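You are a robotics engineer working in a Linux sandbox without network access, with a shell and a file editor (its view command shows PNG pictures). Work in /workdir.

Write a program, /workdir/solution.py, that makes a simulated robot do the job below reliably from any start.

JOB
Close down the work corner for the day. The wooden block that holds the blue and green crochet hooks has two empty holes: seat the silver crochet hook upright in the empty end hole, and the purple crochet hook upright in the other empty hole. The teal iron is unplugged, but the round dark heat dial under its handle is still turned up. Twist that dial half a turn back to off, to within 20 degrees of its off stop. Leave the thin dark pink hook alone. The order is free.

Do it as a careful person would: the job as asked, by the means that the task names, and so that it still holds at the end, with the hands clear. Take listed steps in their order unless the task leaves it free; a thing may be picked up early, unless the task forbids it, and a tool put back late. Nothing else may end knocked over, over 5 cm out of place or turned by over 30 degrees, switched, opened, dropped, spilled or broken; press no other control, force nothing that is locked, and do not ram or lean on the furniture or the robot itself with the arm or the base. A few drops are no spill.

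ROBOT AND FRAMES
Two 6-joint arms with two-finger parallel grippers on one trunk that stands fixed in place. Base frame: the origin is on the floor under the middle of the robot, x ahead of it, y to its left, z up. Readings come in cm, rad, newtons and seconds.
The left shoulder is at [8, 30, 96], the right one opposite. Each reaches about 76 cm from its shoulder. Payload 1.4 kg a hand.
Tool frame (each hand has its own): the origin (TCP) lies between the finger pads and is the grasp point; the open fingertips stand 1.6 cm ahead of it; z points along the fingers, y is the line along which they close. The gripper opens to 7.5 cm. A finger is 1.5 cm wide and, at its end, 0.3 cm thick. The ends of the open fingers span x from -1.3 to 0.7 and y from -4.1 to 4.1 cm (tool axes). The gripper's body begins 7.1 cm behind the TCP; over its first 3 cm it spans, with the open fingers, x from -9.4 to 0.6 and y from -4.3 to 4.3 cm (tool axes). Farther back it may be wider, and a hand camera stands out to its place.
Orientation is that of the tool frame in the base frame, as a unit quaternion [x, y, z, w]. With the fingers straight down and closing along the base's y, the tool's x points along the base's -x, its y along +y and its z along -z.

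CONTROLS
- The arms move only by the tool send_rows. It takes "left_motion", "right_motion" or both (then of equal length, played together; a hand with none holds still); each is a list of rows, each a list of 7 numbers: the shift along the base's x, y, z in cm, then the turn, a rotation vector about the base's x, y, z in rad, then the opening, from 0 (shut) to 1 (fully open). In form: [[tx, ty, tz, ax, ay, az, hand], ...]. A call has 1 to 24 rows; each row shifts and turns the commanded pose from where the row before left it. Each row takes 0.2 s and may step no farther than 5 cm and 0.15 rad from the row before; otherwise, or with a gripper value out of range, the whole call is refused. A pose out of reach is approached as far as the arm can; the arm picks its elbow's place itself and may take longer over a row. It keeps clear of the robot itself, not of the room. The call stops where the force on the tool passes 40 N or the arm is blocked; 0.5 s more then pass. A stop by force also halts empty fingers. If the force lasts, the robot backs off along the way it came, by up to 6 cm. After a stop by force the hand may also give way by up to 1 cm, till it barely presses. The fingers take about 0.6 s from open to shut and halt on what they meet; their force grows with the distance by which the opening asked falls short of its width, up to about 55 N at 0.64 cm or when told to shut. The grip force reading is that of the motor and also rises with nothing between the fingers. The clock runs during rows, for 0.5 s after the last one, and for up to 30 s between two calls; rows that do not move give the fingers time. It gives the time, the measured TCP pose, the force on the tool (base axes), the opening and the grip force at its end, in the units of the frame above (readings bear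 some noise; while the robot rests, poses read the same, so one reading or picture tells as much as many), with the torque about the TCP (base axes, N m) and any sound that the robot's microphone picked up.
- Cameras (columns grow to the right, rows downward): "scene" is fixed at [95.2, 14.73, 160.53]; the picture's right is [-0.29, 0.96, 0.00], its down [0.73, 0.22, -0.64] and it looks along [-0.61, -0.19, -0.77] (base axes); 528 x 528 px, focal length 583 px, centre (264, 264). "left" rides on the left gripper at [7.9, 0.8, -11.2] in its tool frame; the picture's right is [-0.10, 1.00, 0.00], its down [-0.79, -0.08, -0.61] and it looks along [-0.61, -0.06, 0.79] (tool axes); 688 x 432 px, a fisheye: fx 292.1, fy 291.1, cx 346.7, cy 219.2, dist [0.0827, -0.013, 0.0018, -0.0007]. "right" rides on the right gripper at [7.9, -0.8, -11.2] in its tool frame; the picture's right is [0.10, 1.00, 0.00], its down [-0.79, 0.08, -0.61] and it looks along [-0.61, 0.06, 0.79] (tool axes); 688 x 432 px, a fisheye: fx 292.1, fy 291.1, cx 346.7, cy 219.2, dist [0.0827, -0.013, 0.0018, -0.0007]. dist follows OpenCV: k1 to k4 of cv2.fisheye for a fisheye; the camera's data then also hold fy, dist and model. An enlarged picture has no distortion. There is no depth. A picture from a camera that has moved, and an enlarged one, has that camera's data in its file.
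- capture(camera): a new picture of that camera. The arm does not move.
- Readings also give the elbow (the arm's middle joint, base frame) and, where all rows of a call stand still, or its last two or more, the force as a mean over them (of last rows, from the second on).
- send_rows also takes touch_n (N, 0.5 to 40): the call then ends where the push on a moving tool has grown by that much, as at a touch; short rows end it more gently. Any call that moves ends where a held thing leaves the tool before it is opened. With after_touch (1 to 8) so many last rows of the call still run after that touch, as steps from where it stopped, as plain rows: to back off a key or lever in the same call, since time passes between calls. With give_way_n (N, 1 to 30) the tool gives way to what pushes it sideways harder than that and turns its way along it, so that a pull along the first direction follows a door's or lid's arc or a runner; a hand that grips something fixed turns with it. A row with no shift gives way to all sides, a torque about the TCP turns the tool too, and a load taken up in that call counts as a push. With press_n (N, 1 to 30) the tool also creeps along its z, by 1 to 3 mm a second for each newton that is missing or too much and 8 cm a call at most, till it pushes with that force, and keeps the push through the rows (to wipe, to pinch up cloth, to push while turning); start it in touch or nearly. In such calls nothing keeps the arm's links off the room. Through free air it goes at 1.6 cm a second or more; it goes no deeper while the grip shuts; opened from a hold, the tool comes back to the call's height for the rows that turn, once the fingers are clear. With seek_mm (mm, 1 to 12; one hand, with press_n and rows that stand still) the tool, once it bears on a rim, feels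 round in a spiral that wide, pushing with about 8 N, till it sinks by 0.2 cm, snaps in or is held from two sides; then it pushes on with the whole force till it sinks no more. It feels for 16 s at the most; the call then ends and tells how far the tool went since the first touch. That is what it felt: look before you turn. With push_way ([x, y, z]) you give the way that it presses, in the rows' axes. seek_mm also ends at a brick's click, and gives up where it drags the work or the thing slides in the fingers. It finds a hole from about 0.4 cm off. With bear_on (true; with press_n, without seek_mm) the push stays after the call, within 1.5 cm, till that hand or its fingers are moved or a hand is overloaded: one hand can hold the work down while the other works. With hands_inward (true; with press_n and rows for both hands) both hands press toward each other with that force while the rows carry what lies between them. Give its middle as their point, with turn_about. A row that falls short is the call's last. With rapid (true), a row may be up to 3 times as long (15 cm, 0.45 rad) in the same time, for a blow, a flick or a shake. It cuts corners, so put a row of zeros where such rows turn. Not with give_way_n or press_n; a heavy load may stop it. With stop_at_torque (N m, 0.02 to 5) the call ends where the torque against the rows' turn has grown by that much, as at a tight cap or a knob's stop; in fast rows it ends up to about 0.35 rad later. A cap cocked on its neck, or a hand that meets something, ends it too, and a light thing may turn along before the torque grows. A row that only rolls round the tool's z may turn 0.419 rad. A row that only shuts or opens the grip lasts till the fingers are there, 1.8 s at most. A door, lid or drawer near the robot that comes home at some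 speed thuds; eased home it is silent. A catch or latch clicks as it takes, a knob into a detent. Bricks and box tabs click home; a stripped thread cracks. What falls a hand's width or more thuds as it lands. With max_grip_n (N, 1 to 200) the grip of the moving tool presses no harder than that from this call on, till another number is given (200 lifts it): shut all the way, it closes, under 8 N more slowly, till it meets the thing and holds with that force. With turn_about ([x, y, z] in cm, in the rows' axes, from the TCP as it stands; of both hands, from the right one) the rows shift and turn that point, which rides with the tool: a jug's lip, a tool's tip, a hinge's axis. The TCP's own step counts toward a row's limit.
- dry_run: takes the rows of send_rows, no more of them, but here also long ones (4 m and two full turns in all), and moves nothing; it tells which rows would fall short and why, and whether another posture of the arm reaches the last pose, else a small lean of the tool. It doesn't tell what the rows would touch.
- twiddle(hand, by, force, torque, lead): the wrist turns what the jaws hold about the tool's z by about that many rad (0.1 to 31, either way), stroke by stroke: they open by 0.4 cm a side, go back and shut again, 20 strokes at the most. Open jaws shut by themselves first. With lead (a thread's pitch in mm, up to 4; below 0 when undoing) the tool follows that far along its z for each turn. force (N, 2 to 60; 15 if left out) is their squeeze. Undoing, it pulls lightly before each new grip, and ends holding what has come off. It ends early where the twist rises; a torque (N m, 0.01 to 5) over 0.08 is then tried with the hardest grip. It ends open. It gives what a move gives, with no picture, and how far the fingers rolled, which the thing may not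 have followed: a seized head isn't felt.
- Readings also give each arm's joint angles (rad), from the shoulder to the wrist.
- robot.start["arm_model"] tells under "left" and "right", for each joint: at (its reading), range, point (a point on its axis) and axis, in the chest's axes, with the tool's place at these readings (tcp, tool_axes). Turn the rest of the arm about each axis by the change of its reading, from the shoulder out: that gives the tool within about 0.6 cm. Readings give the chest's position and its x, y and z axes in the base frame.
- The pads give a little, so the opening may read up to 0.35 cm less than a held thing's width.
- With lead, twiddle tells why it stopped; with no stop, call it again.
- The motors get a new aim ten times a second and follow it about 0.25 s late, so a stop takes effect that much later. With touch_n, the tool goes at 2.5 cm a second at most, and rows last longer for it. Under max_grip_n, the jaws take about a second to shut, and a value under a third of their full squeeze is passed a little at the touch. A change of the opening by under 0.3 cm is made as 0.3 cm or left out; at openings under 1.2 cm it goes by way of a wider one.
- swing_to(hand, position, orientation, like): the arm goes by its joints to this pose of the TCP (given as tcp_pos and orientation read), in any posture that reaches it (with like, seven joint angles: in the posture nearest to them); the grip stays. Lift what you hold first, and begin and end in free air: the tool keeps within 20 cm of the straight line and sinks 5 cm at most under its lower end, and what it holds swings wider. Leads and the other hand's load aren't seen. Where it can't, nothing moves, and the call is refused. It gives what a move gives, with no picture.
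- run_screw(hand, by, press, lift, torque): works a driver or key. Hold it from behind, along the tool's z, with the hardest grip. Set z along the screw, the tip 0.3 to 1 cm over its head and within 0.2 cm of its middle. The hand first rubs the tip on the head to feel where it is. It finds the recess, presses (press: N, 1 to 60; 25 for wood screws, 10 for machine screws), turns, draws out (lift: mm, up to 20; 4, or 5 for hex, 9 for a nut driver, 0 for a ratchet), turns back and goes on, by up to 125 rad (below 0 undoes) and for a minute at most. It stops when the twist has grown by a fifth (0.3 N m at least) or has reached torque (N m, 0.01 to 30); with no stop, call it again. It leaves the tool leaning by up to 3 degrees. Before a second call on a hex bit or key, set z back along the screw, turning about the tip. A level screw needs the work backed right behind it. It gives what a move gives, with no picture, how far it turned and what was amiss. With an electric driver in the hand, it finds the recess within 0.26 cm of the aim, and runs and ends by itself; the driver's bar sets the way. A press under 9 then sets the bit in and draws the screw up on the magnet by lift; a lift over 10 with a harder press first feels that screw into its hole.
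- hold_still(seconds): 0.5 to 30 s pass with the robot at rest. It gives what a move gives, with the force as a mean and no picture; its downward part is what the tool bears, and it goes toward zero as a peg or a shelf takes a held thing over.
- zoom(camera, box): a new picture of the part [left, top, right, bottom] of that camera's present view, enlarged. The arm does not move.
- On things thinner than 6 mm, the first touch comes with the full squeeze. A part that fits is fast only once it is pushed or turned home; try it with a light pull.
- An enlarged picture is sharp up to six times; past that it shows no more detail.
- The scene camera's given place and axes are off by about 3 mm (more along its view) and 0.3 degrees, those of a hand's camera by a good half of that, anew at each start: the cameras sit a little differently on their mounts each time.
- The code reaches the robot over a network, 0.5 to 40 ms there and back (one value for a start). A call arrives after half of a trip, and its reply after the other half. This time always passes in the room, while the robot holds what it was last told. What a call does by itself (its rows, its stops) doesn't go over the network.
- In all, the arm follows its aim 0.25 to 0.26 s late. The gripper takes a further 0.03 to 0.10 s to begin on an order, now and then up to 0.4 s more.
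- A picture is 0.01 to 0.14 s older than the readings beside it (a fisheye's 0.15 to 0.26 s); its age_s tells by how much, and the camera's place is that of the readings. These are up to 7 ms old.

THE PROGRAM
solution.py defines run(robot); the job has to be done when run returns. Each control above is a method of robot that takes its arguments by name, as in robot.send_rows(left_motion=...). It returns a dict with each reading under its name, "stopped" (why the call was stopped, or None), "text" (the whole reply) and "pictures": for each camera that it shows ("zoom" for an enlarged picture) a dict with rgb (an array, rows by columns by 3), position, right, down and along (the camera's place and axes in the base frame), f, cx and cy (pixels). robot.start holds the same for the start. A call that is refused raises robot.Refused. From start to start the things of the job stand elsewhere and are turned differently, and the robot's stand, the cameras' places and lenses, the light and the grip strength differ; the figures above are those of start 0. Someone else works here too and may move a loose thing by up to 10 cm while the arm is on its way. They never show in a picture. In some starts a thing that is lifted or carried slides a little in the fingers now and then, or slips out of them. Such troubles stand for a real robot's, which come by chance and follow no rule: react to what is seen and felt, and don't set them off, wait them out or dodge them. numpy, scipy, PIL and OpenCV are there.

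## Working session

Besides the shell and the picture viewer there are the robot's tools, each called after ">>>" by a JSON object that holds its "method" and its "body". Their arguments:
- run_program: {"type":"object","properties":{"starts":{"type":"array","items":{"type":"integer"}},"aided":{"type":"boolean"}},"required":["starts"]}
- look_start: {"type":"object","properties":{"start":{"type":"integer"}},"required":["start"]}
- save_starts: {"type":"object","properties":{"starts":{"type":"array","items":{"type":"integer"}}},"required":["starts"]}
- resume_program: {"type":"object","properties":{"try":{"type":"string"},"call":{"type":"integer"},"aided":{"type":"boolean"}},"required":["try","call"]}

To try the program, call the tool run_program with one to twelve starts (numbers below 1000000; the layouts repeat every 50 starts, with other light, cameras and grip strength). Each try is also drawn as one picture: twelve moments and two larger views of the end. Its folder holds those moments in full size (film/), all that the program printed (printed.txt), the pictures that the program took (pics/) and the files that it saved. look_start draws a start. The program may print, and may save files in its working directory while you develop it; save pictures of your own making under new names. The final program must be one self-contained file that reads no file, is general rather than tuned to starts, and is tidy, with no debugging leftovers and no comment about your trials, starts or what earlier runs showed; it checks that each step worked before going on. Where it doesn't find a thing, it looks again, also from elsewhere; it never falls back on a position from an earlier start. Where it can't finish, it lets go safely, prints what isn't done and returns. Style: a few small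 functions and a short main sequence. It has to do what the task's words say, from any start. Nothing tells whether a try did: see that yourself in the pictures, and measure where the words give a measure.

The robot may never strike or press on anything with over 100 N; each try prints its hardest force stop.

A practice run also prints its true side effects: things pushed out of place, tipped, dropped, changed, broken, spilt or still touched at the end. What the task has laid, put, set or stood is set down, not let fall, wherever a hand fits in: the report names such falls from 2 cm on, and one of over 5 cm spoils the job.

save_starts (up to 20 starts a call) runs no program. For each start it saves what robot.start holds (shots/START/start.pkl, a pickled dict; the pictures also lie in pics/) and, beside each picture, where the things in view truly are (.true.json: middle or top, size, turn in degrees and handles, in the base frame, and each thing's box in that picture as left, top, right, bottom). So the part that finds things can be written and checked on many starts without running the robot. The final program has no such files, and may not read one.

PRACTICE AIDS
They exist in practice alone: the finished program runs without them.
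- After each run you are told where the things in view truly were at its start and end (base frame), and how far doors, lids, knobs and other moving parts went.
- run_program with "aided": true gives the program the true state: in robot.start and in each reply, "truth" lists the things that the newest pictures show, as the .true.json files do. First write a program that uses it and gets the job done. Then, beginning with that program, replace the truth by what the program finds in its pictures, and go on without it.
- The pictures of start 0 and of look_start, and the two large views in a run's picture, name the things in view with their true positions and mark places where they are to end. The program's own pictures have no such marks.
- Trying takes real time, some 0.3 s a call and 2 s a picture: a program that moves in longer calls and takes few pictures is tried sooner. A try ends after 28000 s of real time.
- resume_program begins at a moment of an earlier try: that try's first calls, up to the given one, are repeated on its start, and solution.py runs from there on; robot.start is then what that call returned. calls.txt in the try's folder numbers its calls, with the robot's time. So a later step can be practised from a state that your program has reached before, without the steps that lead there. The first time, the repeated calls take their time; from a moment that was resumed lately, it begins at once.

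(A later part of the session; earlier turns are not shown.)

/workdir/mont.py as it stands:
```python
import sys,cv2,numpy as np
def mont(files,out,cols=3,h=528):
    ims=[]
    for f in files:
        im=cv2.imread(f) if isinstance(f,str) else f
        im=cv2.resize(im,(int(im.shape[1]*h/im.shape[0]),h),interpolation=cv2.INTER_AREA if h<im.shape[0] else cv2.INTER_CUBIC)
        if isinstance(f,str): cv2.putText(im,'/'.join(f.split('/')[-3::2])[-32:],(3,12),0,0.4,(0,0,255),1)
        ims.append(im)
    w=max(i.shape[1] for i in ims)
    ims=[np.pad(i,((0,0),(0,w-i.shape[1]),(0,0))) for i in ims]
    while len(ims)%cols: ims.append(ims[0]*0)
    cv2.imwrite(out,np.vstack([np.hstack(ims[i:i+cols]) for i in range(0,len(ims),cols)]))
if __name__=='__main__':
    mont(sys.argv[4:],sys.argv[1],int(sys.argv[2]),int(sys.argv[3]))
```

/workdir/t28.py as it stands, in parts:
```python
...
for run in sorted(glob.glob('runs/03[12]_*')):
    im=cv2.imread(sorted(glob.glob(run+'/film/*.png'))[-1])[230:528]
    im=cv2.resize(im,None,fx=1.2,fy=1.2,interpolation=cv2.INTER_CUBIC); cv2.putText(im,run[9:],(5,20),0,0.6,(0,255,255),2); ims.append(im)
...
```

View /workdir/my/ends.png

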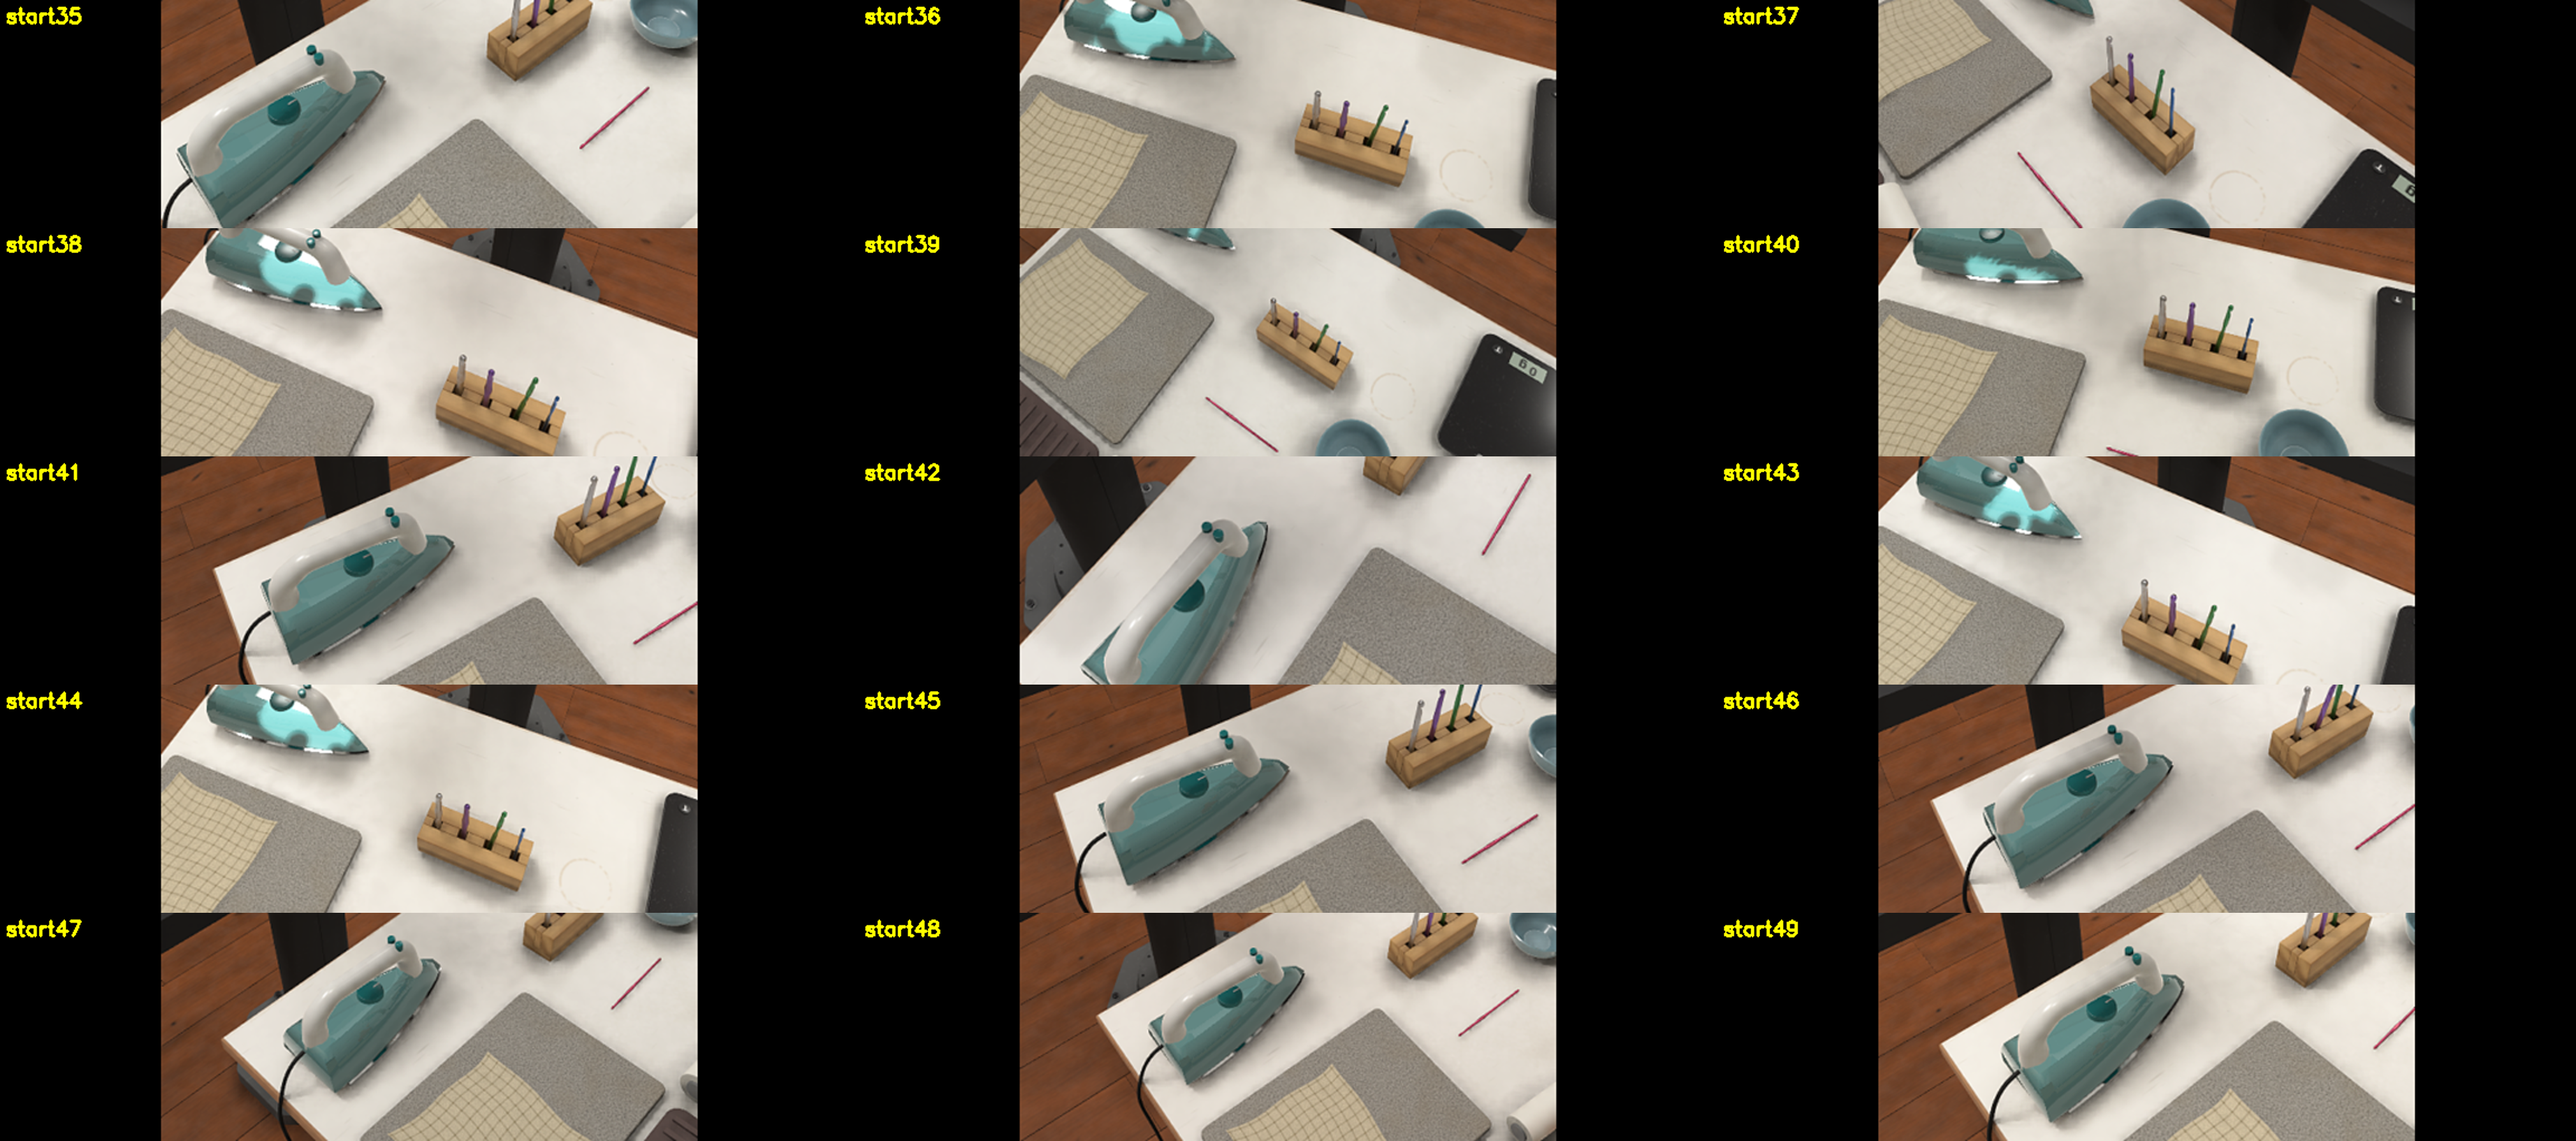

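View /workdir/my/s37.png

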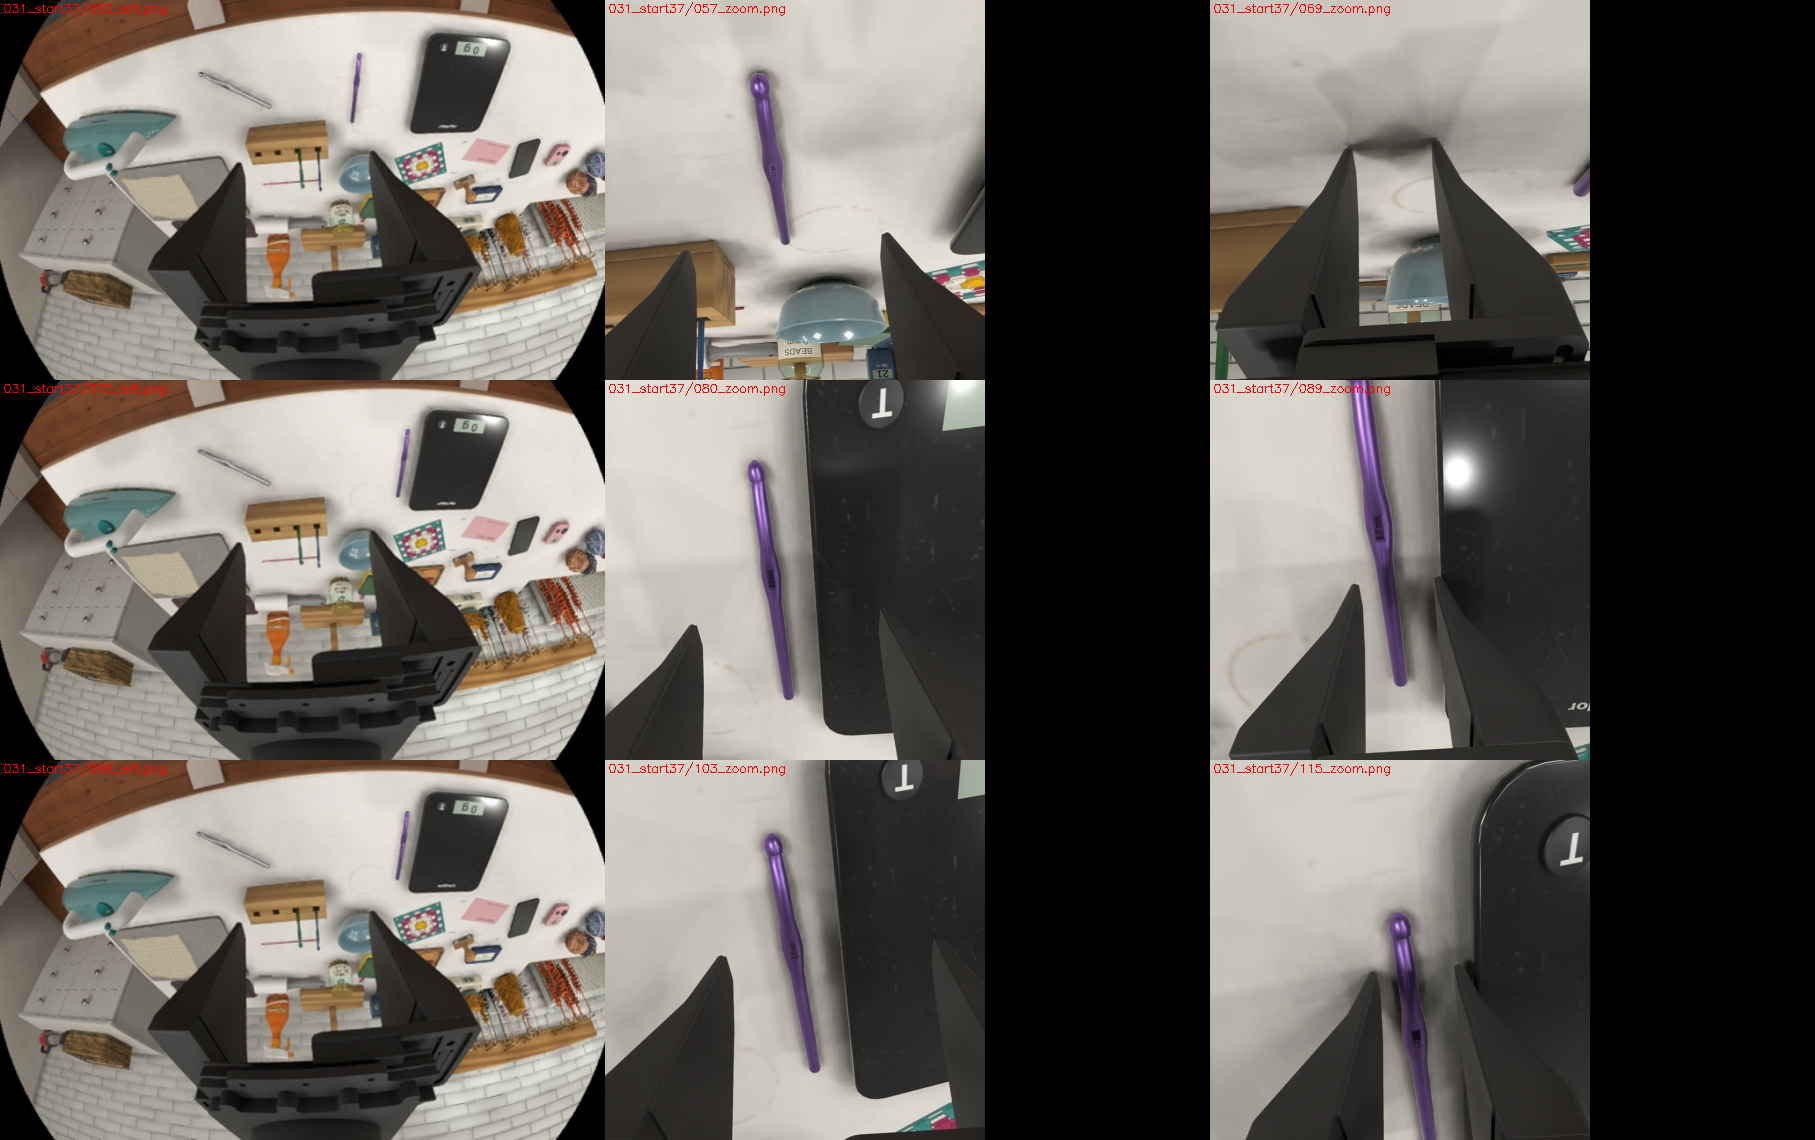

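```bash
cd /workdir && python mont.py my/ends2.png 2 480 $(ls runs/031_start42/film/11_*) $(ls runs/032_start47/film/11_*); md5sum solution.py
```

```text
70e5a98d00ac1a5699c42887f90d2473  solution.py
```

View /workdir/my/ends2.png

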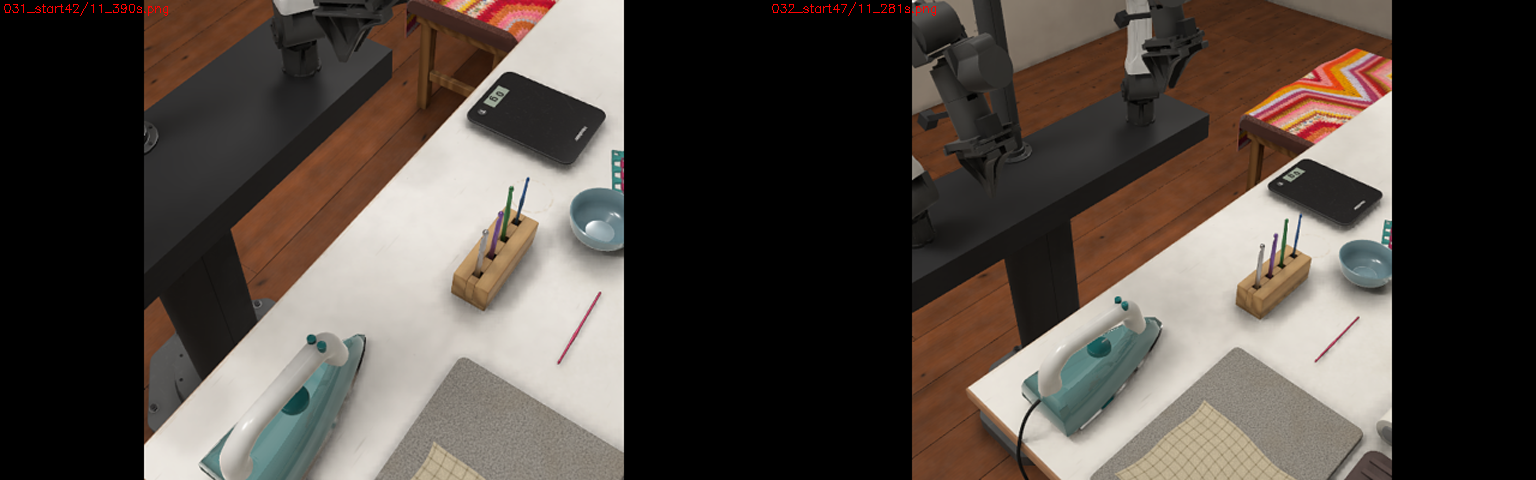

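>>> {"method": "run_program", "body": {"starts": [1002,2006,3009,4012,5015,6018,7020,8023,9024,10026,11029,12033]}}

```text
start 1002: the program ran to its end; ended at 299 s after 230 calls; force stops 0; side effects: none; picture: runs/033_start1002/film.png
truly, at the start (base frame, cm): iron heat dial middle [43.0, -22.5, 81.9], turned to 180.0 degrees (shut 0.0, open 270.0); crochet hook middle [33.4, 10.7, 74.4], turned 155.0 degrees; fourth hook slot top [52.0, 9.0, 75.0], turned -90.0 degrees; crochet hook middle [47.5, 34.0, 74.4], turned -6.0 degrees; third hook slot top [52.0, 13.0, 75.0], turned -90.0 degrees; iron middle [43.0, -21.0, 81.6], turned -90.0 degrees; crochet hook middle [52.0, 21.0, 82.5], turned 9.0 degrees; crochet hook middle [51.5, 17.5, 82.4], turned 136.0 degrees; yarn scale tare button middle [33.4, 43.5, 75.9], slid to -0.0 (shut 0.0, open 0.2); hook stand middle [52.0, 15.0, 76.7], turned -90.0 degrees; yarn scale middle [42.0, 49.0, 74.9], turned -90.0 degrees; bead bowl middle [63.0, 31.0, 76.6], turned -90.0 degrees; cotton lining middle [69.5, -25.4, 75.3], its own corners [[59.6, -14.7, 75.3], [58.5, -34.1, 75.3], [78.1, -35.4, 75.7], [79.3, -16.0, 75.3]], 100% lying open; granny square middle [65.0, 47.0, 74.3], its own corners [[57.1, 50.0, 74.3], [62.0, 39.1, 74.3], [72.9, 44.0, 74.3], [68.0, 54.9, 74.3]], 100% lying open; felt pressing mat middle [69.0, -19.5, 74.6], turned -90.0 degrees; crochet hook middle [68.0, 13.0, 74.2], turned -90.0 degrees
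truly, at the end (base frame, cm): iron heat dial middle [43.0, -22.5, 81.9], turned to 0.5 degrees (shut 0.0, open 270.0); crochet hook middle [52.0, 9.2, 82.5], turned -142.0 degrees; fourth hook slot top [52.0, 9.0, 75.0], turned -90.0 degrees; crochet hook middle [52.1, 13.0, 82.5], turned 54.0 degrees; third hook slot top [52.0, 13.0, 75.0], turned -90.0 degrees; iron middle [43.0, -21.0, 81.6], turned -90.0 degrees; crochet hook middle [51.5, 17.5, 82.4], turned 136.0 degrees; crochet hook middle [52.0, 21.0, 82.5], turned -87.0 degrees; hook stand middle [52.0, 15.0, 76.7], turned -90.0 degrees; yarn scale tare button middle [33.4, 43.5, 75.9], slid to -0.0 (shut 0.0, open 0.2)
truly, parts that move: iron heat dial turns from 0 (shut) to 270 (open) degrees: 180 at the start, -0 to 180 on the way, 0.5 at the end; yarn scale tare button slides from 0 (shut) to 2 (open) mm: -0 at the start, -0 to -0 on the way, -0 at the end

start 2006: the program ran to its end; ended at 304 s after 228 calls; force stops 0; side effects: none; picture: runs/033_start2006/film.png
truly, at the start (base frame, cm): iron heat dial middle [53.0, -22.5, 81.9], turned to 180.0 degrees (shut 0.0, open 270.0); crochet hook middle [44.9, 10.4, 74.4], turned -76.0 degrees; fourth hook slot top [62.0, 9.0, 75.0], turned -90.0 degrees; crochet hook middle [58.6, 37.6, 74.4], turned -6.0 degrees; third hook slot top [62.0, 13.0, 75.0], turned -90.0 degrees; yarn scale tare button middle [43.4, 43.5, 75.9], slid to -0.0 (shut 0.0, open 0.2); iron middle [53.0, -21.0, 81.6], turned -90.0 degrees; crochet hook middle [62.0, 21.0, 82.5], turned 9.0 degrees; crochet hook middle [61.5, 17.5, 82.4], turned 136.0 degrees; yarn scale middle [52.0, 49.0, 74.9], turned -90.0 degrees; hook stand middle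 [62.0, 15.0, 76.7], turned -90.0 degrees; bead bowl middle [73.0, 31.0, 76.6], turned -90.0 degrees; cotton lining middle [79.5, -25.4, 75.3], its own corners [[69.6, -14.7, 75.3], [68.5, -34.1, 75.3], [88.1, -35.4, 75.7], [89.3, -16.0, 75.3]], 100% lying open; granny square middle [75.0, 47.0, 74.3], its own corners [[67.1, 50.0, 74.3], [72.0, 39.1, 74.3], [82.9, 44.0, 74.3], [78.0, 54.9, 74.3]], 100% lying open; felt pressing mat middle [79.0, -19.5, 74.6], turned -90.0 degrees; crochet hook middle [78.0, 13.0, 74.2], turned -90.0 degrees
truly, at the end (base frame, cm): iron heat dial middle [53.1, -22.5, 81.9], turned to 0.6 degrees (shut 0.0, open 270.0); crochet hook middle [61.8, 9.0, 82.5], turned -140.0 degrees; fourth hook slot top [62.0, 9.0, 75.0], turned -90.0 degrees; crochet hook middle [61.8, 13.2, 82.5], turned 53.0 degrees; third hook slot top [62.0, 13.0, 75.0], turned -90.0 degrees; iron middle [53.1, -21.0, 81.6], turned -90.0 degrees; crochet hook middle [61.4, 17.5, 82.4], turned 136.0 degrees; crochet hook middle [62.0, 21.0, 82.5], turned -145.0 degrees
truly, parts that move: iron heat dial turns from 0 (shut) to 270 (open) degrees: 180 at the start, 0 to 180 on the way, 0.6 at the end; yarn scale tare button slides from 0 (shut) to 2 (open) mm: -0 at the start, -0 to -0 on the way, -0 at the end
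seating the purple hook: the purple hook has moved

start 3009: the program ran to its end; ended at 222 s after 170 calls; force stops 0; side effects: none; picture: runs/033_start3009/film.png
truly, at the start (base frame, cm): iron heat dial middle [43.0, -22.5, 81.9], turned to 180.0 degrees (shut 0.0, open 270.0); crochet hook middle [35.1, 4.8, 74.4], turned 50.0 degrees; fourth hook slot top [52.0, 9.0, 75.0], turned -90.0 degrees; crochet hook middle [44.6, 31.2, 74.4], turned 52.0 degrees; third hook slot top [52.0, 13.0, 75.0], turned -90.0 degrees; iron middle [43.0, -21.0, 81.6], turned -90.0 degrees; crochet hook middle [52.0, 21.0, 82.5], turned 9.0 degrees; crochet hook middle [51.5, 17.5, 82.4], turned 136.0 degrees; yarn scale tare button middle [33.4, 43.5, 75.9], slid to -0.0 (shut 0.0, open 0.2); hook stand middle [52.0, 15.0, 76.7], turned -90.0 degrees; yarn scale middle [42.0, 49.0, 74.9], turned -90.0 degrees; bead bowl middle [63.0, 31.0, 76.6], turned -90.0 degrees; cotton lining middle [69.5, -25.4, 75.3], its own corners [[59.6, -14.7, 75.3], [58.5, -34.1, 75.3], [78.1, -35.4, 75.7], [79.3, -16.0, 75.3]], 100% lying open; felt pressing mat middle [69.0, -19.5, 74.6], turned -90.0 degrees; granny square middle [65.0, 47.0, 74.3], its own corners [[57.1, 50.0, 74.3], [62.0, 39.1, 74.3], [72.9, 44.0, 74.3], [68.0, 54.9, 74.3]], 100% lying open; crochet hook middle [68.0, 13.0, 74.2], turned -90.0 degrees
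truly, at the end (base frame, cm): iron heat dial middle [43.0, -22.5, 81.9], turned to 0.7 degrees (shut 0.0, open 270.0); crochet hook middle [52.1, 8.9, 82.5], turned 122.0 degrees; fourth hook slot top [52.0, 9.0, 75.0], turned -90.0 degrees; crochet hook middle [52.1, 13.1, 82.5], turned 59.0 degrees; third hook slot top [52.0, 13.0, 75.0], turned -90.0 degrees; iron middle [43.0, -21.0, 81.6], turned -90.0 degrees; crochet hook middle [51.5, 17.5, 82.4], turned 136.0 degrees; crochet hook middle [52.0, 21.0, 82.5], turned -82.0 degrees; hook stand middle [52.0, 15.0, 76.7], turned -90.0 degrees; yarn scale tare button middle [33.4, 43.5, 75.9], slid to -0.0 (shut 0.0, open 0.2)
truly, parts that move: iron heat dial turns from 0 (shut) to 270 (open) degrees: 180 at the start, 0 to 180 on the way, 0.7 at the end; yarn scale tare button slides from 0 (shut) to 2 (open) mm: -0 at the start, -0 to -0 on the way, -0 at the end

start 4012: the program ran to its end; ended at 251 s after 198 calls; force stops 0; side effects: none; picture: runs/033_start4012/film.png
truly, at the start (base frame, cm): iron heat dial middle [43.0, -17.5, 81.9], turned to 180.0 degrees (shut 0.0, open 270.0); crochet hook middle [40.1, 18.4, 74.4], turned 67.0 degrees; fourth hook slot top [52.0, 14.0, 75.0], turned -90.0 degrees; crochet hook middle [42.9, 37.3, 74.4], turned 1.0 degrees; third hook slot top [52.0, 18.0, 75.0], turned -90.0 degrees; crochet hook middle [52.0, 26.0, 82.5], turned 9.0 degrees; crochet hook middle [51.5, 22.5, 82.4], turned 136.0 degrees; iron middle [43.0, -16.0, 81.6], turned -90.0 degrees; hook stand middle [52.0, 20.0, 76.7], turned -90.0 degrees; yarn scale tare button middle [33.4, 48.5, 75.9], slid to -0.0 (shut 0.0, open 0.2); bead bowl middle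 [63.0, 36.0, 76.6], turned -90.0 degrees; yarn scale middle [42.0, 54.0, 74.9], turned -90.0 degrees; cotton lining middle [69.5, -20.4, 75.3], its own corners [[59.6, -9.7, 75.3], [58.5, -29.1, 75.3], [78.1, -30.4, 75.7], [79.3, -11.0, 75.3]], 100% lying open; crochet hook middle [68.0, 18.0, 74.2], turned -90.0 degrees; felt pressing mat middle [69.0, -14.5, 74.6], turned -90.0 degrees; granny square middle [65.0, 52.0, 74.3], its own corners [[57.1, 55.0, 74.3], [62.0, 44.1, 74.3], [72.9, 49.0, 74.3], [68.0, 59.9, 74.3]], 100% lying open
truly, at the end (base frame, cm): iron heat dial middle [43.0, -17.5, 81.9], turned to 0.7 degrees (shut 0.0, open 270.0); crochet hook middle [52.0, 14.1, 82.5], turned -180.0 degrees; fourth hook slot top [52.0, 14.0, 75.0], turned -90.0 degrees; crochet hook middle [52.1, 18.1, 82.5], turned 53.0 degrees; third hook slot top [52.0, 18.0, 75.0], turned -90.0 degrees; iron middle [43.0, -16.0, 81.6], turned -90.0 degrees; crochet hook middle [51.5, 22.5, 82.4], turned 136.0 degrees; crochet hook middle [52.0, 26.0, 82.5], turned -109.0 degrees; hook stand middle [52.0, 20.0, 76.7], turned -90.0 degrees
truly, parts that move: iron heat dial turns from 0 (shut) to 270 (open) degrees: 180 at the start, -0 to 180 on the way, 0.7 at the end; yarn scale tare button slides from 0 (shut) to 2 (open) mm: -0 at the start, -0 to -0 on the way, -0 at the end

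start 5015: the program ran to its end; ended at 262 s after 204 calls; force stops 0; side effects: none; picture: runs/033_start5015/film.png
truly, at the start (base frame, cm): iron heat dial middle [48.0, -27.5, 81.9], turned to 180.0 degrees (shut 0.0, open 270.0); crochet hook middle [42.3, 10.8, 74.4], turned -93.0 degrees; fourth hook slot top [57.0, 4.0, 75.0], turned -90.0 degrees; crochet hook middle [51.4, 24.7, 74.4], turned 28.0 degrees; third hook slot top [57.0, 8.0, 75.0], turned -90.0 degrees; iron middle [48.0, -26.0, 81.6], turned -90.0 degrees; yarn scale tare button middle [38.4, 38.5, 75.9], slid to -0.0 (shut 0.0, open 0.2); yarn scale middle [47.0, 44.0, 74.9], turned -90.0 degrees; crochet hook middle [57.0, 16.0, 82.5], turned 9.0 degrees; crochet hook middle [56.5, 12.5, 82.4], turned 136.0 degrees; hook stand middle [57.0, 10.0, 76.7], turned -90.0 degrees; bead bowl middle [68.0, 26.0, 76.6], turned -90.0 degrees; granny square middle [70.0, 42.0, 74.3], its own corners [[62.1, 45.0, 74.3], [67.0, 34.1, 74.3], [77.9, 39.0, 74.3], [73.0, 49.9, 74.3]], 100% lying open; cotton lining middle [74.5, -30.4, 75.3], its own corners [[64.6, -19.7, 75.3], [63.5, -39.1, 75.3], [83.1, -40.4, 75.7], [84.3, -21.0, 75.3]], 100% lying open; felt pressing mat middle [74.0, -24.5, 74.6], turned -90.0 degrees; crochet hook middle [73.0, 8.0, 74.2], turned -90.0 degrees
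truly, at the end (base frame, cm): iron heat dial middle [48.3, -27.4, 81.9], turned to 0.4 degrees (shut 0.0, open 270.0); crochet hook middle [56.9, 4.1, 82.5], turned -177.0 degrees; fourth hook slot top [57.0, 4.0, 75.0], turned -90.0 degrees; crochet hook middle [56.9, 8.2, 82.5], turned 58.0 degrees; third hook slot top [57.0, 8.0, 75.0], turned -90.0 degrees; iron middle [48.4, -26.0, 81.6], turned -91.0 degrees; crochet hook middle [56.4, 12.5, 82.4], turned 136.0 degrees; crochet hook middle [57.0, 16.0, 82.5], turned 95.0 degrees; yarn scale tare button middle [38.4, 38.5, 75.9], slid to -0.0 (shut 0.0, open 0.2); hook stand middle [57.0, 10.0, 76.7], turned -90.0 degrees
truly, parts that move: iron heat dial turns from 0 (shut) to 270 (open) degrees: 180 at the start, 0.4 to 180.5 on the way, 0.4 at the end; yarn scale tare button slides from 0 (shut) to 2 (open) mm: -0 at the start, -0 to -0 on the way, -0 at the end

start 6018: the program ran to its end; ended at 327 s after 247 calls; force stops 0; side effects: none; picture: runs/033_start6018/film.png
truly, at the start (base frame, cm): iron heat dial middle [53.0, -22.5, 81.9], turned to 180.0 degrees (shut 0.0, open 270.0); crochet hook middle [52.2, 10.3, 74.4], turned -77.0 degrees; fourth hook slot top [62.0, 9.0, 75.0], turned -90.0 degrees; crochet hook middle [57.3, 28.6, 74.4], turned 16.0 degrees; third hook slot top [62.0, 13.0, 75.0], turned -90.0 degrees; yarn scale tare button middle [43.4, 43.5, 75.9], slid to -0.0 (shut 0.0, open 0.2); iron middle [53.0, -21.0, 81.6], turned -90.0 degrees; crochet hook middle [62.0, 21.0, 82.5], turned 9.0 degrees; crochet hook middle [61.5, 17.5, 82.4], turned 136.0 degrees; yarn scale middle [52.0, 49.0, 74.9], turned -90.0 degrees; hook stand middle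 [62.0, 15.0, 76.7], turned -90.0 degrees; bead bowl middle [73.0, 31.0, 76.6], turned -90.0 degrees; granny square middle [75.0, 47.0, 74.3], its own corners [[67.1, 50.0, 74.3], [72.0, 39.1, 74.3], [82.9, 44.0, 74.3], [78.0, 54.9, 74.3]], 100% lying open; cotton lining middle [79.5, -25.4, 75.3], its own corners [[69.6, -14.7, 75.3], [68.5, -34.1, 75.3], [88.1, -35.4, 75.7], [89.3, -16.0, 75.3]], 100% lying open; felt pressing mat middle [79.0, -19.5, 74.6], turned -90.0 degrees; crochet hook middle [78.0, 13.0, 74.2], turned -90.0 degrees
truly, at the end (base frame, cm): iron heat dial middle [53.1, -22.5, 81.9], turned to 0.3 degrees (shut 0.0, open 270.0); crochet hook middle [62.1, 9.0, 82.5], turned -161.0 degrees; fourth hook slot top [62.0, 9.0, 75.0], turned -90.0 degrees; crochet hook middle [62.4, 12.5, 82.5], turned -62.0 degrees; third hook slot top [62.0, 13.0, 75.0], turned -90.0 degrees; iron middle [53.0, -21.0, 81.6], turned -90.0 degrees; crochet hook middle [61.5, 17.5, 82.4], turned 136.0 degrees; crochet hook middle [62.0, 21.0, 82.5], turned -69.0 degrees; yarn scale tare button middle [43.4, 43.5, 75.9], slid to -0.0 (shut 0.0, open 0.2)
truly, parts that move: iron heat dial turns from 0 (shut) to 270 (open) degrees: 180 at the start, -0 to 180.2 on the way, 0.3 at the end; yarn scale tare button slides from 0 (shut) to 2 (open) mm: -0 at the start, -0 to -0 on the way, -0 at the end
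seating the purple hook: the purple hook has moved
seating the silver hook: the left arm stopped: stopped in row 10 (left hand): the held thing left the tool; the commanded pose is now the measured one

start 7020: the program ran to its end; ended at 274 s after 220 calls; force stops 0; side effects: none; picture: runs/033_start7020/film.png
truly, at the start (base frame, cm): iron heat dial middle [53.0, -22.5, 81.9], turned to 180.0 degrees (shut 0.0, open 270.0); crochet hook middle [46.7, 9.6, 74.4], turned 49.0 degrees; fourth hook slot top [62.0, 9.0, 75.0], turned -90.0 degrees; crochet hook middle [54.2, 32.3, 74.4], turned 21.0 degrees; third hook slot top [62.0, 13.0, 75.0], turned -90.0 degrees; yarn scale tare button middle [43.4, 43.5, 75.9], slid to -0.0 (shut 0.0, open 0.2); iron middle [53.0, -21.0, 81.6], turned -90.0 degrees; crochet hook middle [62.0, 21.0, 82.5], turned 9.0 degrees; crochet hook middle [61.5, 17.5, 82.4], turned 136.0 degrees; yarn scale middle [52.0, 49.0, 74.9], turned -90.0 degrees; hook stand middle [62.0, 15.0, 76.7], turned -90.0 degrees; bead bowl middle [73.0, 31.0, 76.6], turned -90.0 degrees; granny square middle [75.0, 47.0, 74.3], its own corners [[67.1, 50.0, 74.3], [72.0, 39.1, 74.3], [82.9, 44.0, 74.3], [78.0, 54.9, 74.3]], 100% lying open; cotton lining middle [79.5, -25.4, 75.3], its own corners [[69.6, -14.7, 75.3], [68.5, -34.1, 75.3], [88.1, -35.4, 75.7], [89.3, -16.0, 75.3]], 100% lying open; felt pressing mat middle [79.0, -19.5, 74.6], turned -90.0 degrees; crochet hook middle [78.0, 13.0, 74.2], turned -90.0 degrees
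truly, at the end (base frame, cm): iron heat dial middle [53.1, -22.5, 81.9], turned to 0.7 degrees (shut 0.0, open 270.0); crochet hook middle [61.9, 9.1, 82.5], turned -157.0 degrees; fourth hook slot top [62.0, 9.0, 75.0], turned -90.0 degrees; crochet hook middle [62.0, 13.1, 82.5], turned 54.0 degrees; third hook slot top [62.0, 13.0, 75.0], turned -90.0 degrees; iron middle [53.1, -21.0, 81.6], turned -90.0 degrees; crochet hook middle [61.5, 17.5, 82.4], turned 136.0 degrees; crochet hook middle [62.0, 21.0, 82.5], turned -124.0 degrees; yarn scale tare button middle [43.4, 43.5, 75.9], slid to -0.0 (shut 0.0, open 0.2)
truly, parts that move: iron heat dial turns from 0 (shut) to 270 (open) degrees: 180 at the start, -0 to 180 on the way, 0.7 at the end; yarn scale tare button slides from 0 (shut) to 2 (open) mm: -0 at the start, -0 to -0 on the way, -0 at the end

start 8023: the program ran to its end; ended at 297 s after 231 calls; force stops 0; side effects: none; picture: runs/033_start8023/film.png
truly, at the start (base frame, cm): iron heat dial middle [48.0, -27.5, 81.9], turned to 180.0 degrees (shut 0.0, open 270.0); crochet hook middle [47.0, -1.6, 74.4], turned 113.0 degrees; fourth hook slot top [57.0, 4.0, 75.0], turned -90.0 degrees; crochet hook middle [52.9, 26.4, 74.4], turned -110.0 degrees; third hook slot top [57.0, 8.0, 75.0], turned -90.0 degrees; iron middle [48.0, -26.0, 81.6], turned -90.0 degrees; yarn scale tare button middle [38.4, 38.5, 75.9], slid to -0.0 (shut 0.0, open 0.2); yarn scale middle [47.0, 44.0, 74.9], turned -90.0 degrees; crochet hook middle [57.0, 16.0, 82.5], turned 9.0 degrees; crochet hook middle [56.5, 12.5, 82.4], turned 136.0 degrees; hook stand middle [57.0, 10.0, 76.7], turned -90.0 degrees; bead bowl middle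 [68.0, 26.0, 76.6], turned -90.0 degrees; granny square middle [70.0, 42.0, 74.3], its own corners [[62.1, 45.0, 74.3], [67.0, 34.1, 74.3], [77.9, 39.0, 74.3], [73.0, 49.9, 74.3]], 100% lying open; cotton lining middle [74.5, -30.4, 75.3], its own corners [[64.6, -19.7, 75.3], [63.5, -39.1, 75.3], [83.1, -40.4, 75.7], [84.3, -21.0, 75.3]], 100% lying open; felt pressing mat middle [74.0, -24.5, 74.6], turned -90.0 degrees; crochet hook middle [73.0, 8.0, 74.2], turned -90.0 degrees
truly, at the end (base frame, cm): iron heat dial middle [48.0, -27.5, 81.9], turned to 0.0 degrees (shut 0.0, open 270.0); crochet hook middle [57.2, 4.2, 82.5], turned -153.0 degrees; fourth hook slot top [57.0, 4.0, 75.0], turned -90.0 degrees; crochet hook middle [56.9, 8.1, 82.5], turned 55.0 degrees; third hook slot top [57.0, 8.0, 75.0], turned -90.0 degrees; iron middle [48.0, -26.0, 81.6], turned -90.0 degrees; crochet hook middle [56.5, 12.5, 82.4], turned 136.0 degrees; crochet hook middle [57.0, 16.0, 82.5], turned -112.0 degrees; yarn scale tare button middle [38.4, 38.5, 75.9], slid to -0.0 (shut 0.0, open 0.2); hook stand middle [57.0, 10.0, 76.7], turned -90.0 degrees
truly, parts that move: iron heat dial turns from 0 (shut) to 270 (open) degrees: 180 at the start, 0 to 180 on the way, 0 at the end; yarn scale tare button slides from 0 (shut) to 2 (open) mm: -0 at the start, -0 to -0 on the way, -0 at the end

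start 9024: the program ran to its end; ended at 402 s after 300 calls; force stops 0; side effects: none; picture: runs/033_start9024/film.png
truly, at the start (base frame, cm): iron heat dial middle [48.0, -27.5, 81.9], turned to 180.0 degrees (shut 0.0, open 270.0); crochet hook middle [43.2, 4.8, 74.4], turned -63.0 degrees; fourth hook slot top [57.0, 4.0, 75.0], turned -90.0 degrees; crochet hook middle [52.2, 27.7, 74.4], turned 126.0 degrees; third hook slot top [57.0, 8.0, 75.0], turned -90.0 degrees; iron middle [48.0, -26.0, 81.6], turned -90.0 degrees; yarn scale tare button middle [38.4, 38.5, 75.9], slid to -0.0 (shut 0.0, open 0.2); yarn scale middle [47.0, 44.0, 74.9], turned -90.0 degrees; crochet hook middle [57.0, 16.0, 82.5], turned 9.0 degrees; crochet hook middle [56.5, 12.5, 82.4], turned 136.0 degrees; hook stand middle [57.0, 10.0, 76.7], turned -90.0 degrees; bead bowl middle [68.0, 26.0, 76.6], turned -90.0 degrees; granny square middle [70.0, 42.0, 74.3], its own corners [[62.1, 45.0, 74.3], [67.0, 34.1, 74.3], [77.9, 39.0, 74.3], [73.0, 49.9, 74.3]], 100% lying open; cotton lining middle [74.5, -30.4, 75.3], its own corners [[64.6, -19.7, 75.3], [63.5, -39.1, 75.3], [83.1, -40.4, 75.7], [84.3, -21.0, 75.3]], 100% lying open; felt pressing mat middle [74.0, -24.5, 74.6], turned -90.0 degrees; care card middle [66.5, 60.0, 74.0], turned -103.0 degrees
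truly, at the end (base frame, cm): iron heat dial middle [48.0, -27.5, 81.9], turned to 0.2 degrees (shut 0.0, open 270.0); crochet hook middle [56.9, 4.0, 82.5], turned -164.0 degrees; fourth hook slot top [57.0, 4.0, 75.0], turned -90.0 degrees; crochet hook middle [57.0, 8.2, 82.5], turned 56.0 degrees; third hook slot top [57.0, 8.0, 75.0], turned -90.0 degrees; iron middle [48.0, -26.0, 81.6], turned -90.0 degrees; crochet hook middle [56.4, 12.5, 82.4], turned 136.0 degrees; crochet hook middle [57.0, 16.0, 82.5], turned -9.0 degrees; yarn scale tare button middle [38.4, 38.5, 75.9], slid to -0.0 (shut 0.0, open 0.2); hook stand middle [57.0, 10.0, 76.7], turned -90.0 degrees
truly, parts that move: iron heat dial turns from 0 (shut) to 270 (open) degrees: 180 at the start, -0 to 180.5 on the way, 0.2 at the end; yarn scale tare button slides from 0 (shut) to 2 (open) mm: -0 at the start, -0 to -0 on the way, -0 at the end
seating the silver hook: the left arm stopped: stopped in row 4 (left hand): the held thing left the tool; the commanded pose is now the measured one
seating the silver hook: the left arm stopped: stopped in row 6 (left hand): the held thing left the tool; the commanded pose is now the measured one

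start 10026: the program ran to its end; ended at 350 s after 280 calls; force stops 0; side effects: none; picture: runs/033_start10026/film.png
truly, at the start (base frame, cm): iron heat dial middle [48.0, -22.5, 81.9], turned to 180.0 degrees (shut 0.0, open 270.0); crochet hook middle [45.3, 10.3, 74.4], turned 105.0 degrees; fourth hook slot top [57.0, 9.0, 75.0], turned -90.0 degrees; crochet hook middle [52.6, 32.3, 74.4], turned -138.0 degrees; third hook slot top [57.0, 13.0, 75.0], turned -90.0 degrees; iron middle [48.0, -21.0, 81.6], turned -90.0 degrees; yarn scale tare button middle [38.4, 43.5, 75.9], slid to -0.0 (shut 0.0, open 0.2); crochet hook middle [57.0, 21.0, 82.5], turned 9.0 degrees; crochet hook middle [56.5, 17.5, 82.4], turned 136.0 degrees; yarn scale middle [47.0, 49.0, 74.9], turned -90.0 degrees; hook stand middle [57.0, 15.0, 76.7], turned -90.0 degrees; bead bowl middle [68.0, 31.0, 76.6], turned -90.0 degrees; granny square middle [70.0, 47.0, 74.3], its own corners [[62.1, 50.0, 74.3], [67.0, 39.1, 74.3], [77.9, 44.0, 74.3], [73.0, 54.9, 74.3]], 100% lying open; cotton lining middle [74.5, -25.4, 75.3], its own corners [[64.6, -14.7, 75.3], [63.5, -34.1, 75.3], [83.1, -35.4, 75.7], [84.3, -16.0, 75.3]], 100% lying open; felt pressing mat middle [74.0, -19.5, 74.6], turned -90.0 degrees; crochet hook middle [73.0, 13.0, 74.2], turned -90.0 degrees
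truly, at the end (base frame, cm): iron heat dial middle [48.4, -22.5, 81.9], turned to 0.4 degrees (shut 0.0, open 270.0); crochet hook middle [57.0, 9.0, 82.5], turned 179.0 degrees; fourth hook slot top [57.0, 9.0, 75.0], turned -90.0 degrees; crochet hook middle [56.8, 13.1, 82.5], turned 54.0 degrees; third hook slot top [57.0, 13.0, 75.0], turned -90.0 degrees; iron middle [48.4, -21.1, 81.6], turned -90.0 degrees; crochet hook middle [56.4, 17.5, 82.4], turned 136.0 degrees; crochet hook middle [57.0, 21.0, 82.5], turned -123.0 degrees; hook stand middle [57.0, 15.0, 76.7], turned -90.0 degrees; yarn scale tare button middle [38.4, 43.5, 75.9], slid to -0.0 (shut 0.0, open 0.2)
truly, parts that move: iron heat dial turns from 0 (shut) to 270 (open) degrees: 180 at the start, -0 to 180 on the way, 0.4 at the end; yarn scale tare button slides from 0 (shut) to 2 (open) mm: -0 at the start, -0 to -0 on the way, -0 at the end
seating the silver hook: the left arm stopped: stopped in row 6 (left hand): the held thing left the tool; the commanded pose is now the measured one

start 11029: the program ran to its end; ended at 341 s after 282 calls; force stops 0; side effects: none; picture: runs/033_start11029/film.png
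truly, at the start (base frame, cm): iron heat dial middle [48.0, -27.5, 81.9], turned to 180.0 degrees (shut 0.0, open 270.0); crochet hook middle [45.6, 8.7, 74.4], turned 73.0 degrees; fourth hook slot top [57.0, 4.0, 75.0], turned -90.0 degrees; crochet hook middle [51.1, 21.9, 74.4], turned 165.0 degrees; third hook slot top [57.0, 8.0, 75.0], turned -90.0 degrees; iron middle [48.0, -26.0, 81.6], turned -90.0 degrees; yarn scale tare button middle [38.4, 38.5, 75.9], slid to -0.0 (shut 0.0, open 0.2); yarn scale middle [47.0, 44.0, 74.9], turned -90.0 degrees; crochet hook middle [57.0, 16.0, 82.5], turned 9.0 degrees; crochet hook middle [56.5, 12.5, 82.4], turned 136.0 degrees; hook stand middle [57.0, 10.0, 76.7], turned -90.0 degrees; bead bowl middle [68.0, 26.0, 76.6], turned -90.0 degrees; granny square middle [70.0, 42.0, 74.3], its own corners [[62.1, 45.0, 74.3], [67.0, 34.1, 74.3], [77.9, 39.0, 74.3], [73.0, 49.9, 74.3]], 100% lying open; cotton lining middle [74.5, -30.4, 75.3], its own corners [[64.6, -19.7, 75.3], [63.5, -39.1, 75.3], [83.1, -40.4, 75.7], [84.3, -21.0, 75.3]], 100% lying open; felt pressing mat middle [74.0, -24.5, 74.6], turned -90.0 degrees; crochet hook middle [73.0, 8.0, 74.2], turned -90.0 degrees
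truly, at the end (base frame, cm): iron heat dial middle [48.0, -27.5, 81.9], turned to 0.7 degrees (shut 0.0, open 270.0); crochet hook middle [56.8, 4.2, 82.5], turned -136.0 degrees; fourth hook slot top [57.0, 4.0, 75.0], turned -90.0 degrees; crochet hook middle [56.9, 8.0, 82.5], turned 50.0 degrees; third hook slot top [57.0, 8.0, 75.0], turned -90.0 degrees; iron middle [48.0, -26.0, 81.6], turned -90.0 degrees; crochet hook middle [56.5, 12.5, 82.4], turned 136.0 degrees; crochet hook middle [57.0, 16.0, 82.5], turned 152.0 degrees; yarn scale tare button middle [38.4, 38.5, 75.9], slid to -0.0 (shut 0.0, open 0.2); hook stand middle [57.0, 10.0, 76.7], turned -90.0 degrees
truly, parts that move: iron heat dial turns from 0 (shut) to 270 (open) degrees: 180 at the start, 0.7 to 180.8 on the way, 0.7 at the end; yarn scale tare button slides from 0 (shut) to 2 (open) mm: -0 at the start, -0 to -0 on the way, -0 at the end
seating the purple hook: the left arm stopped: stopped in row 13 (left hand): the held thing left the tool; the commanded pose is now the measured one

start 12033: the program ran to its end; ended at 307 s after 234 calls; force stops 0; side effects: none; picture: runs/033_start12033/film.png
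truly, at the start (base frame, cm): iron heat dial middle [48.0, -17.5, 81.9], turned to 180.0 degrees (shut 0.0, open 270.0); crochet hook middle [45.1, 8.2, 74.4], turned 25.0 degrees; fourth hook slot top [57.0, 14.0, 75.0], turned -90.0 degrees; crochet hook middle [47.3, 32.3, 74.4], turned -162.0 degrees; third hook slot top [57.0, 18.0, 75.0], turned -90.0 degrees; crochet hook middle [57.0, 26.0, 82.5], turned 9.0 degrees; iron middle [48.0, -16.0, 81.6], turned -90.0 degrees; crochet hook middle [56.5, 22.5, 82.4], turned 136.0 degrees; yarn scale tare button middle [38.4, 48.5, 75.9], slid to -0.0 (shut 0.0, open 0.2); hook stand middle [57.0, 20.0, 76.7], turned -90.0 degrees; yarn scale middle [47.0, 54.0, 74.9], turned -90.0 degrees; bead bowl middle [68.0, 36.0, 76.6], turned -90.0 degrees; cotton lining middle [74.5, -20.4, 75.3], its own corners [[64.6, -9.7, 75.3], [63.5, -29.1, 75.3], [83.1, -30.4, 75.7], [84.3, -11.0, 75.3]], 100% lying open; crochet hook middle [73.0, 18.0, 74.2], turned -90.0 degrees; granny square middle [70.0, 52.0, 74.3], its own corners [[62.1, 55.0, 74.3], [67.0, 44.1, 74.3], [77.9, 49.0, 74.3], [73.0, 59.9, 74.3]], 100% lying open; felt pressing mat middle [74.0, -14.5, 74.6], turned -90.0 degrees
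truly, at the end (base frame, cm): iron heat dial middle [48.0, -17.5, 81.9], turned to 0.3 degrees (shut 0.0, open 270.0); crochet hook middle [57.1, 14.0, 82.5], turned 105.0 degrees; fourth hook slot top [57.0, 14.0, 75.0], turned -90.0 degrees; crochet hook middle [57.1, 18.1, 82.5], turned 54.0 degrees; third hook slot top [57.0, 18.0, 75.0], turned -90.0 degrees; iron middle [48.0, -16.0, 81.6], turned -90.0 degrees; crochet hook middle [56.5, 22.5, 82.4], turned 136.0 degrees; crochet hook middle [57.0, 26.0, 82.5], turned -120.0 degrees; hook stand middle [57.0, 20.0, 76.7], turned -90.0 degrees
truly, parts that move: iron heat dial turns from 0 (shut) to 270 (open) degrees: 180 at the start, -0 to 180 on the way, 0.3 at the end; yarn scale tare button slides from 0 (shut) to 2 (open) mm: -0 at the start, -0 to -0 on the way, -0 at the end
```

```bash
cd /workdir && cat > t29.py <<'EOF'
import glob,cv2,numpy as np
from mont import mont
ims=[]
for run in sorted(glob.glob('runs/033_*')):
    im=cv2.imread(sorted(glob.glob(run+'/film/*.png'))[-1]); h,w=im.shape[:2]
    im=im[:,(w-h)//2:(w+h)//2].copy(); cv2.putText(im,run[9:],(5,20),0,0.6,(0,255,255),2); ims.append(im)
mont(ims,'my/ends3.png',4,480)
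EOF
python t29.py; for k in 'left the tool' 'has moved' 'not between' 'NOT DONE'; do echo "$k: $(cat runs/03[123]_*/printed.txt | grep -c "$k") times in $(grep -l "$k" runs/03[123]_*/printed.txt | wc -l) tries"; done; cat runs/03[123]_*/printed.txt | wc -l; md5sum solution.py runs/033_start1002/solution.py runs/031_start35/solution.py; grep -n '#' solution.py
```

```text
left the tool: 7 times in 6 tries
has moved: 8 times in 8 tries
not between: 1 times in 1 tries
NOT DONE: 0 times in 0 tries
16
70e5a98d00ac1a5699c42887f90d2473  solution.py
70e5a98d00ac1a5699c42887f90d2473  runs/033_start1002/solution.py
70e5a98d00ac1a5699c42887f90d2473  runs/031_start35/solution.py
24:# ---------------------------------------------------------------- geometry
76:# ---------------------------------------------------------------- the arms
84:    STIFFNESS = np.array([8000, 8000, 8000, 1000, 1000, 1000])  # N cm per rad
85:    SLACK = 2.7  # how far the aim may move before the joints' friction lets the hand follow
235:# ---------------------------------------------------------------- reading pictures
320:# ---------------------------------------------------------------- the dial
321:# Its frame lies in the middle of its top, with x across the iron and away from the robot.
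444:# ---------------------------------------------------------------- the block
445:# Its frame lies in the middle of its top, with x toward the empty end hole.
548:# ---------------------------------------------------------------- finding a hook
549:# Its frame lies at its butt, with x toward its head.
643:# ---------------------------------------------------------------- sighting an upright hook
699:# ---------------------------------------------------------------- the room
812:# ---------------------------------------------------------------- picking a hook up and laying it down
914:    # The more the hand leans, the flatter its view, and the less that tells of the place lengthwise.
944:# ---------------------------------------------------------------- seating a hook
1034:# ---------------------------------------------------------------- the job
```

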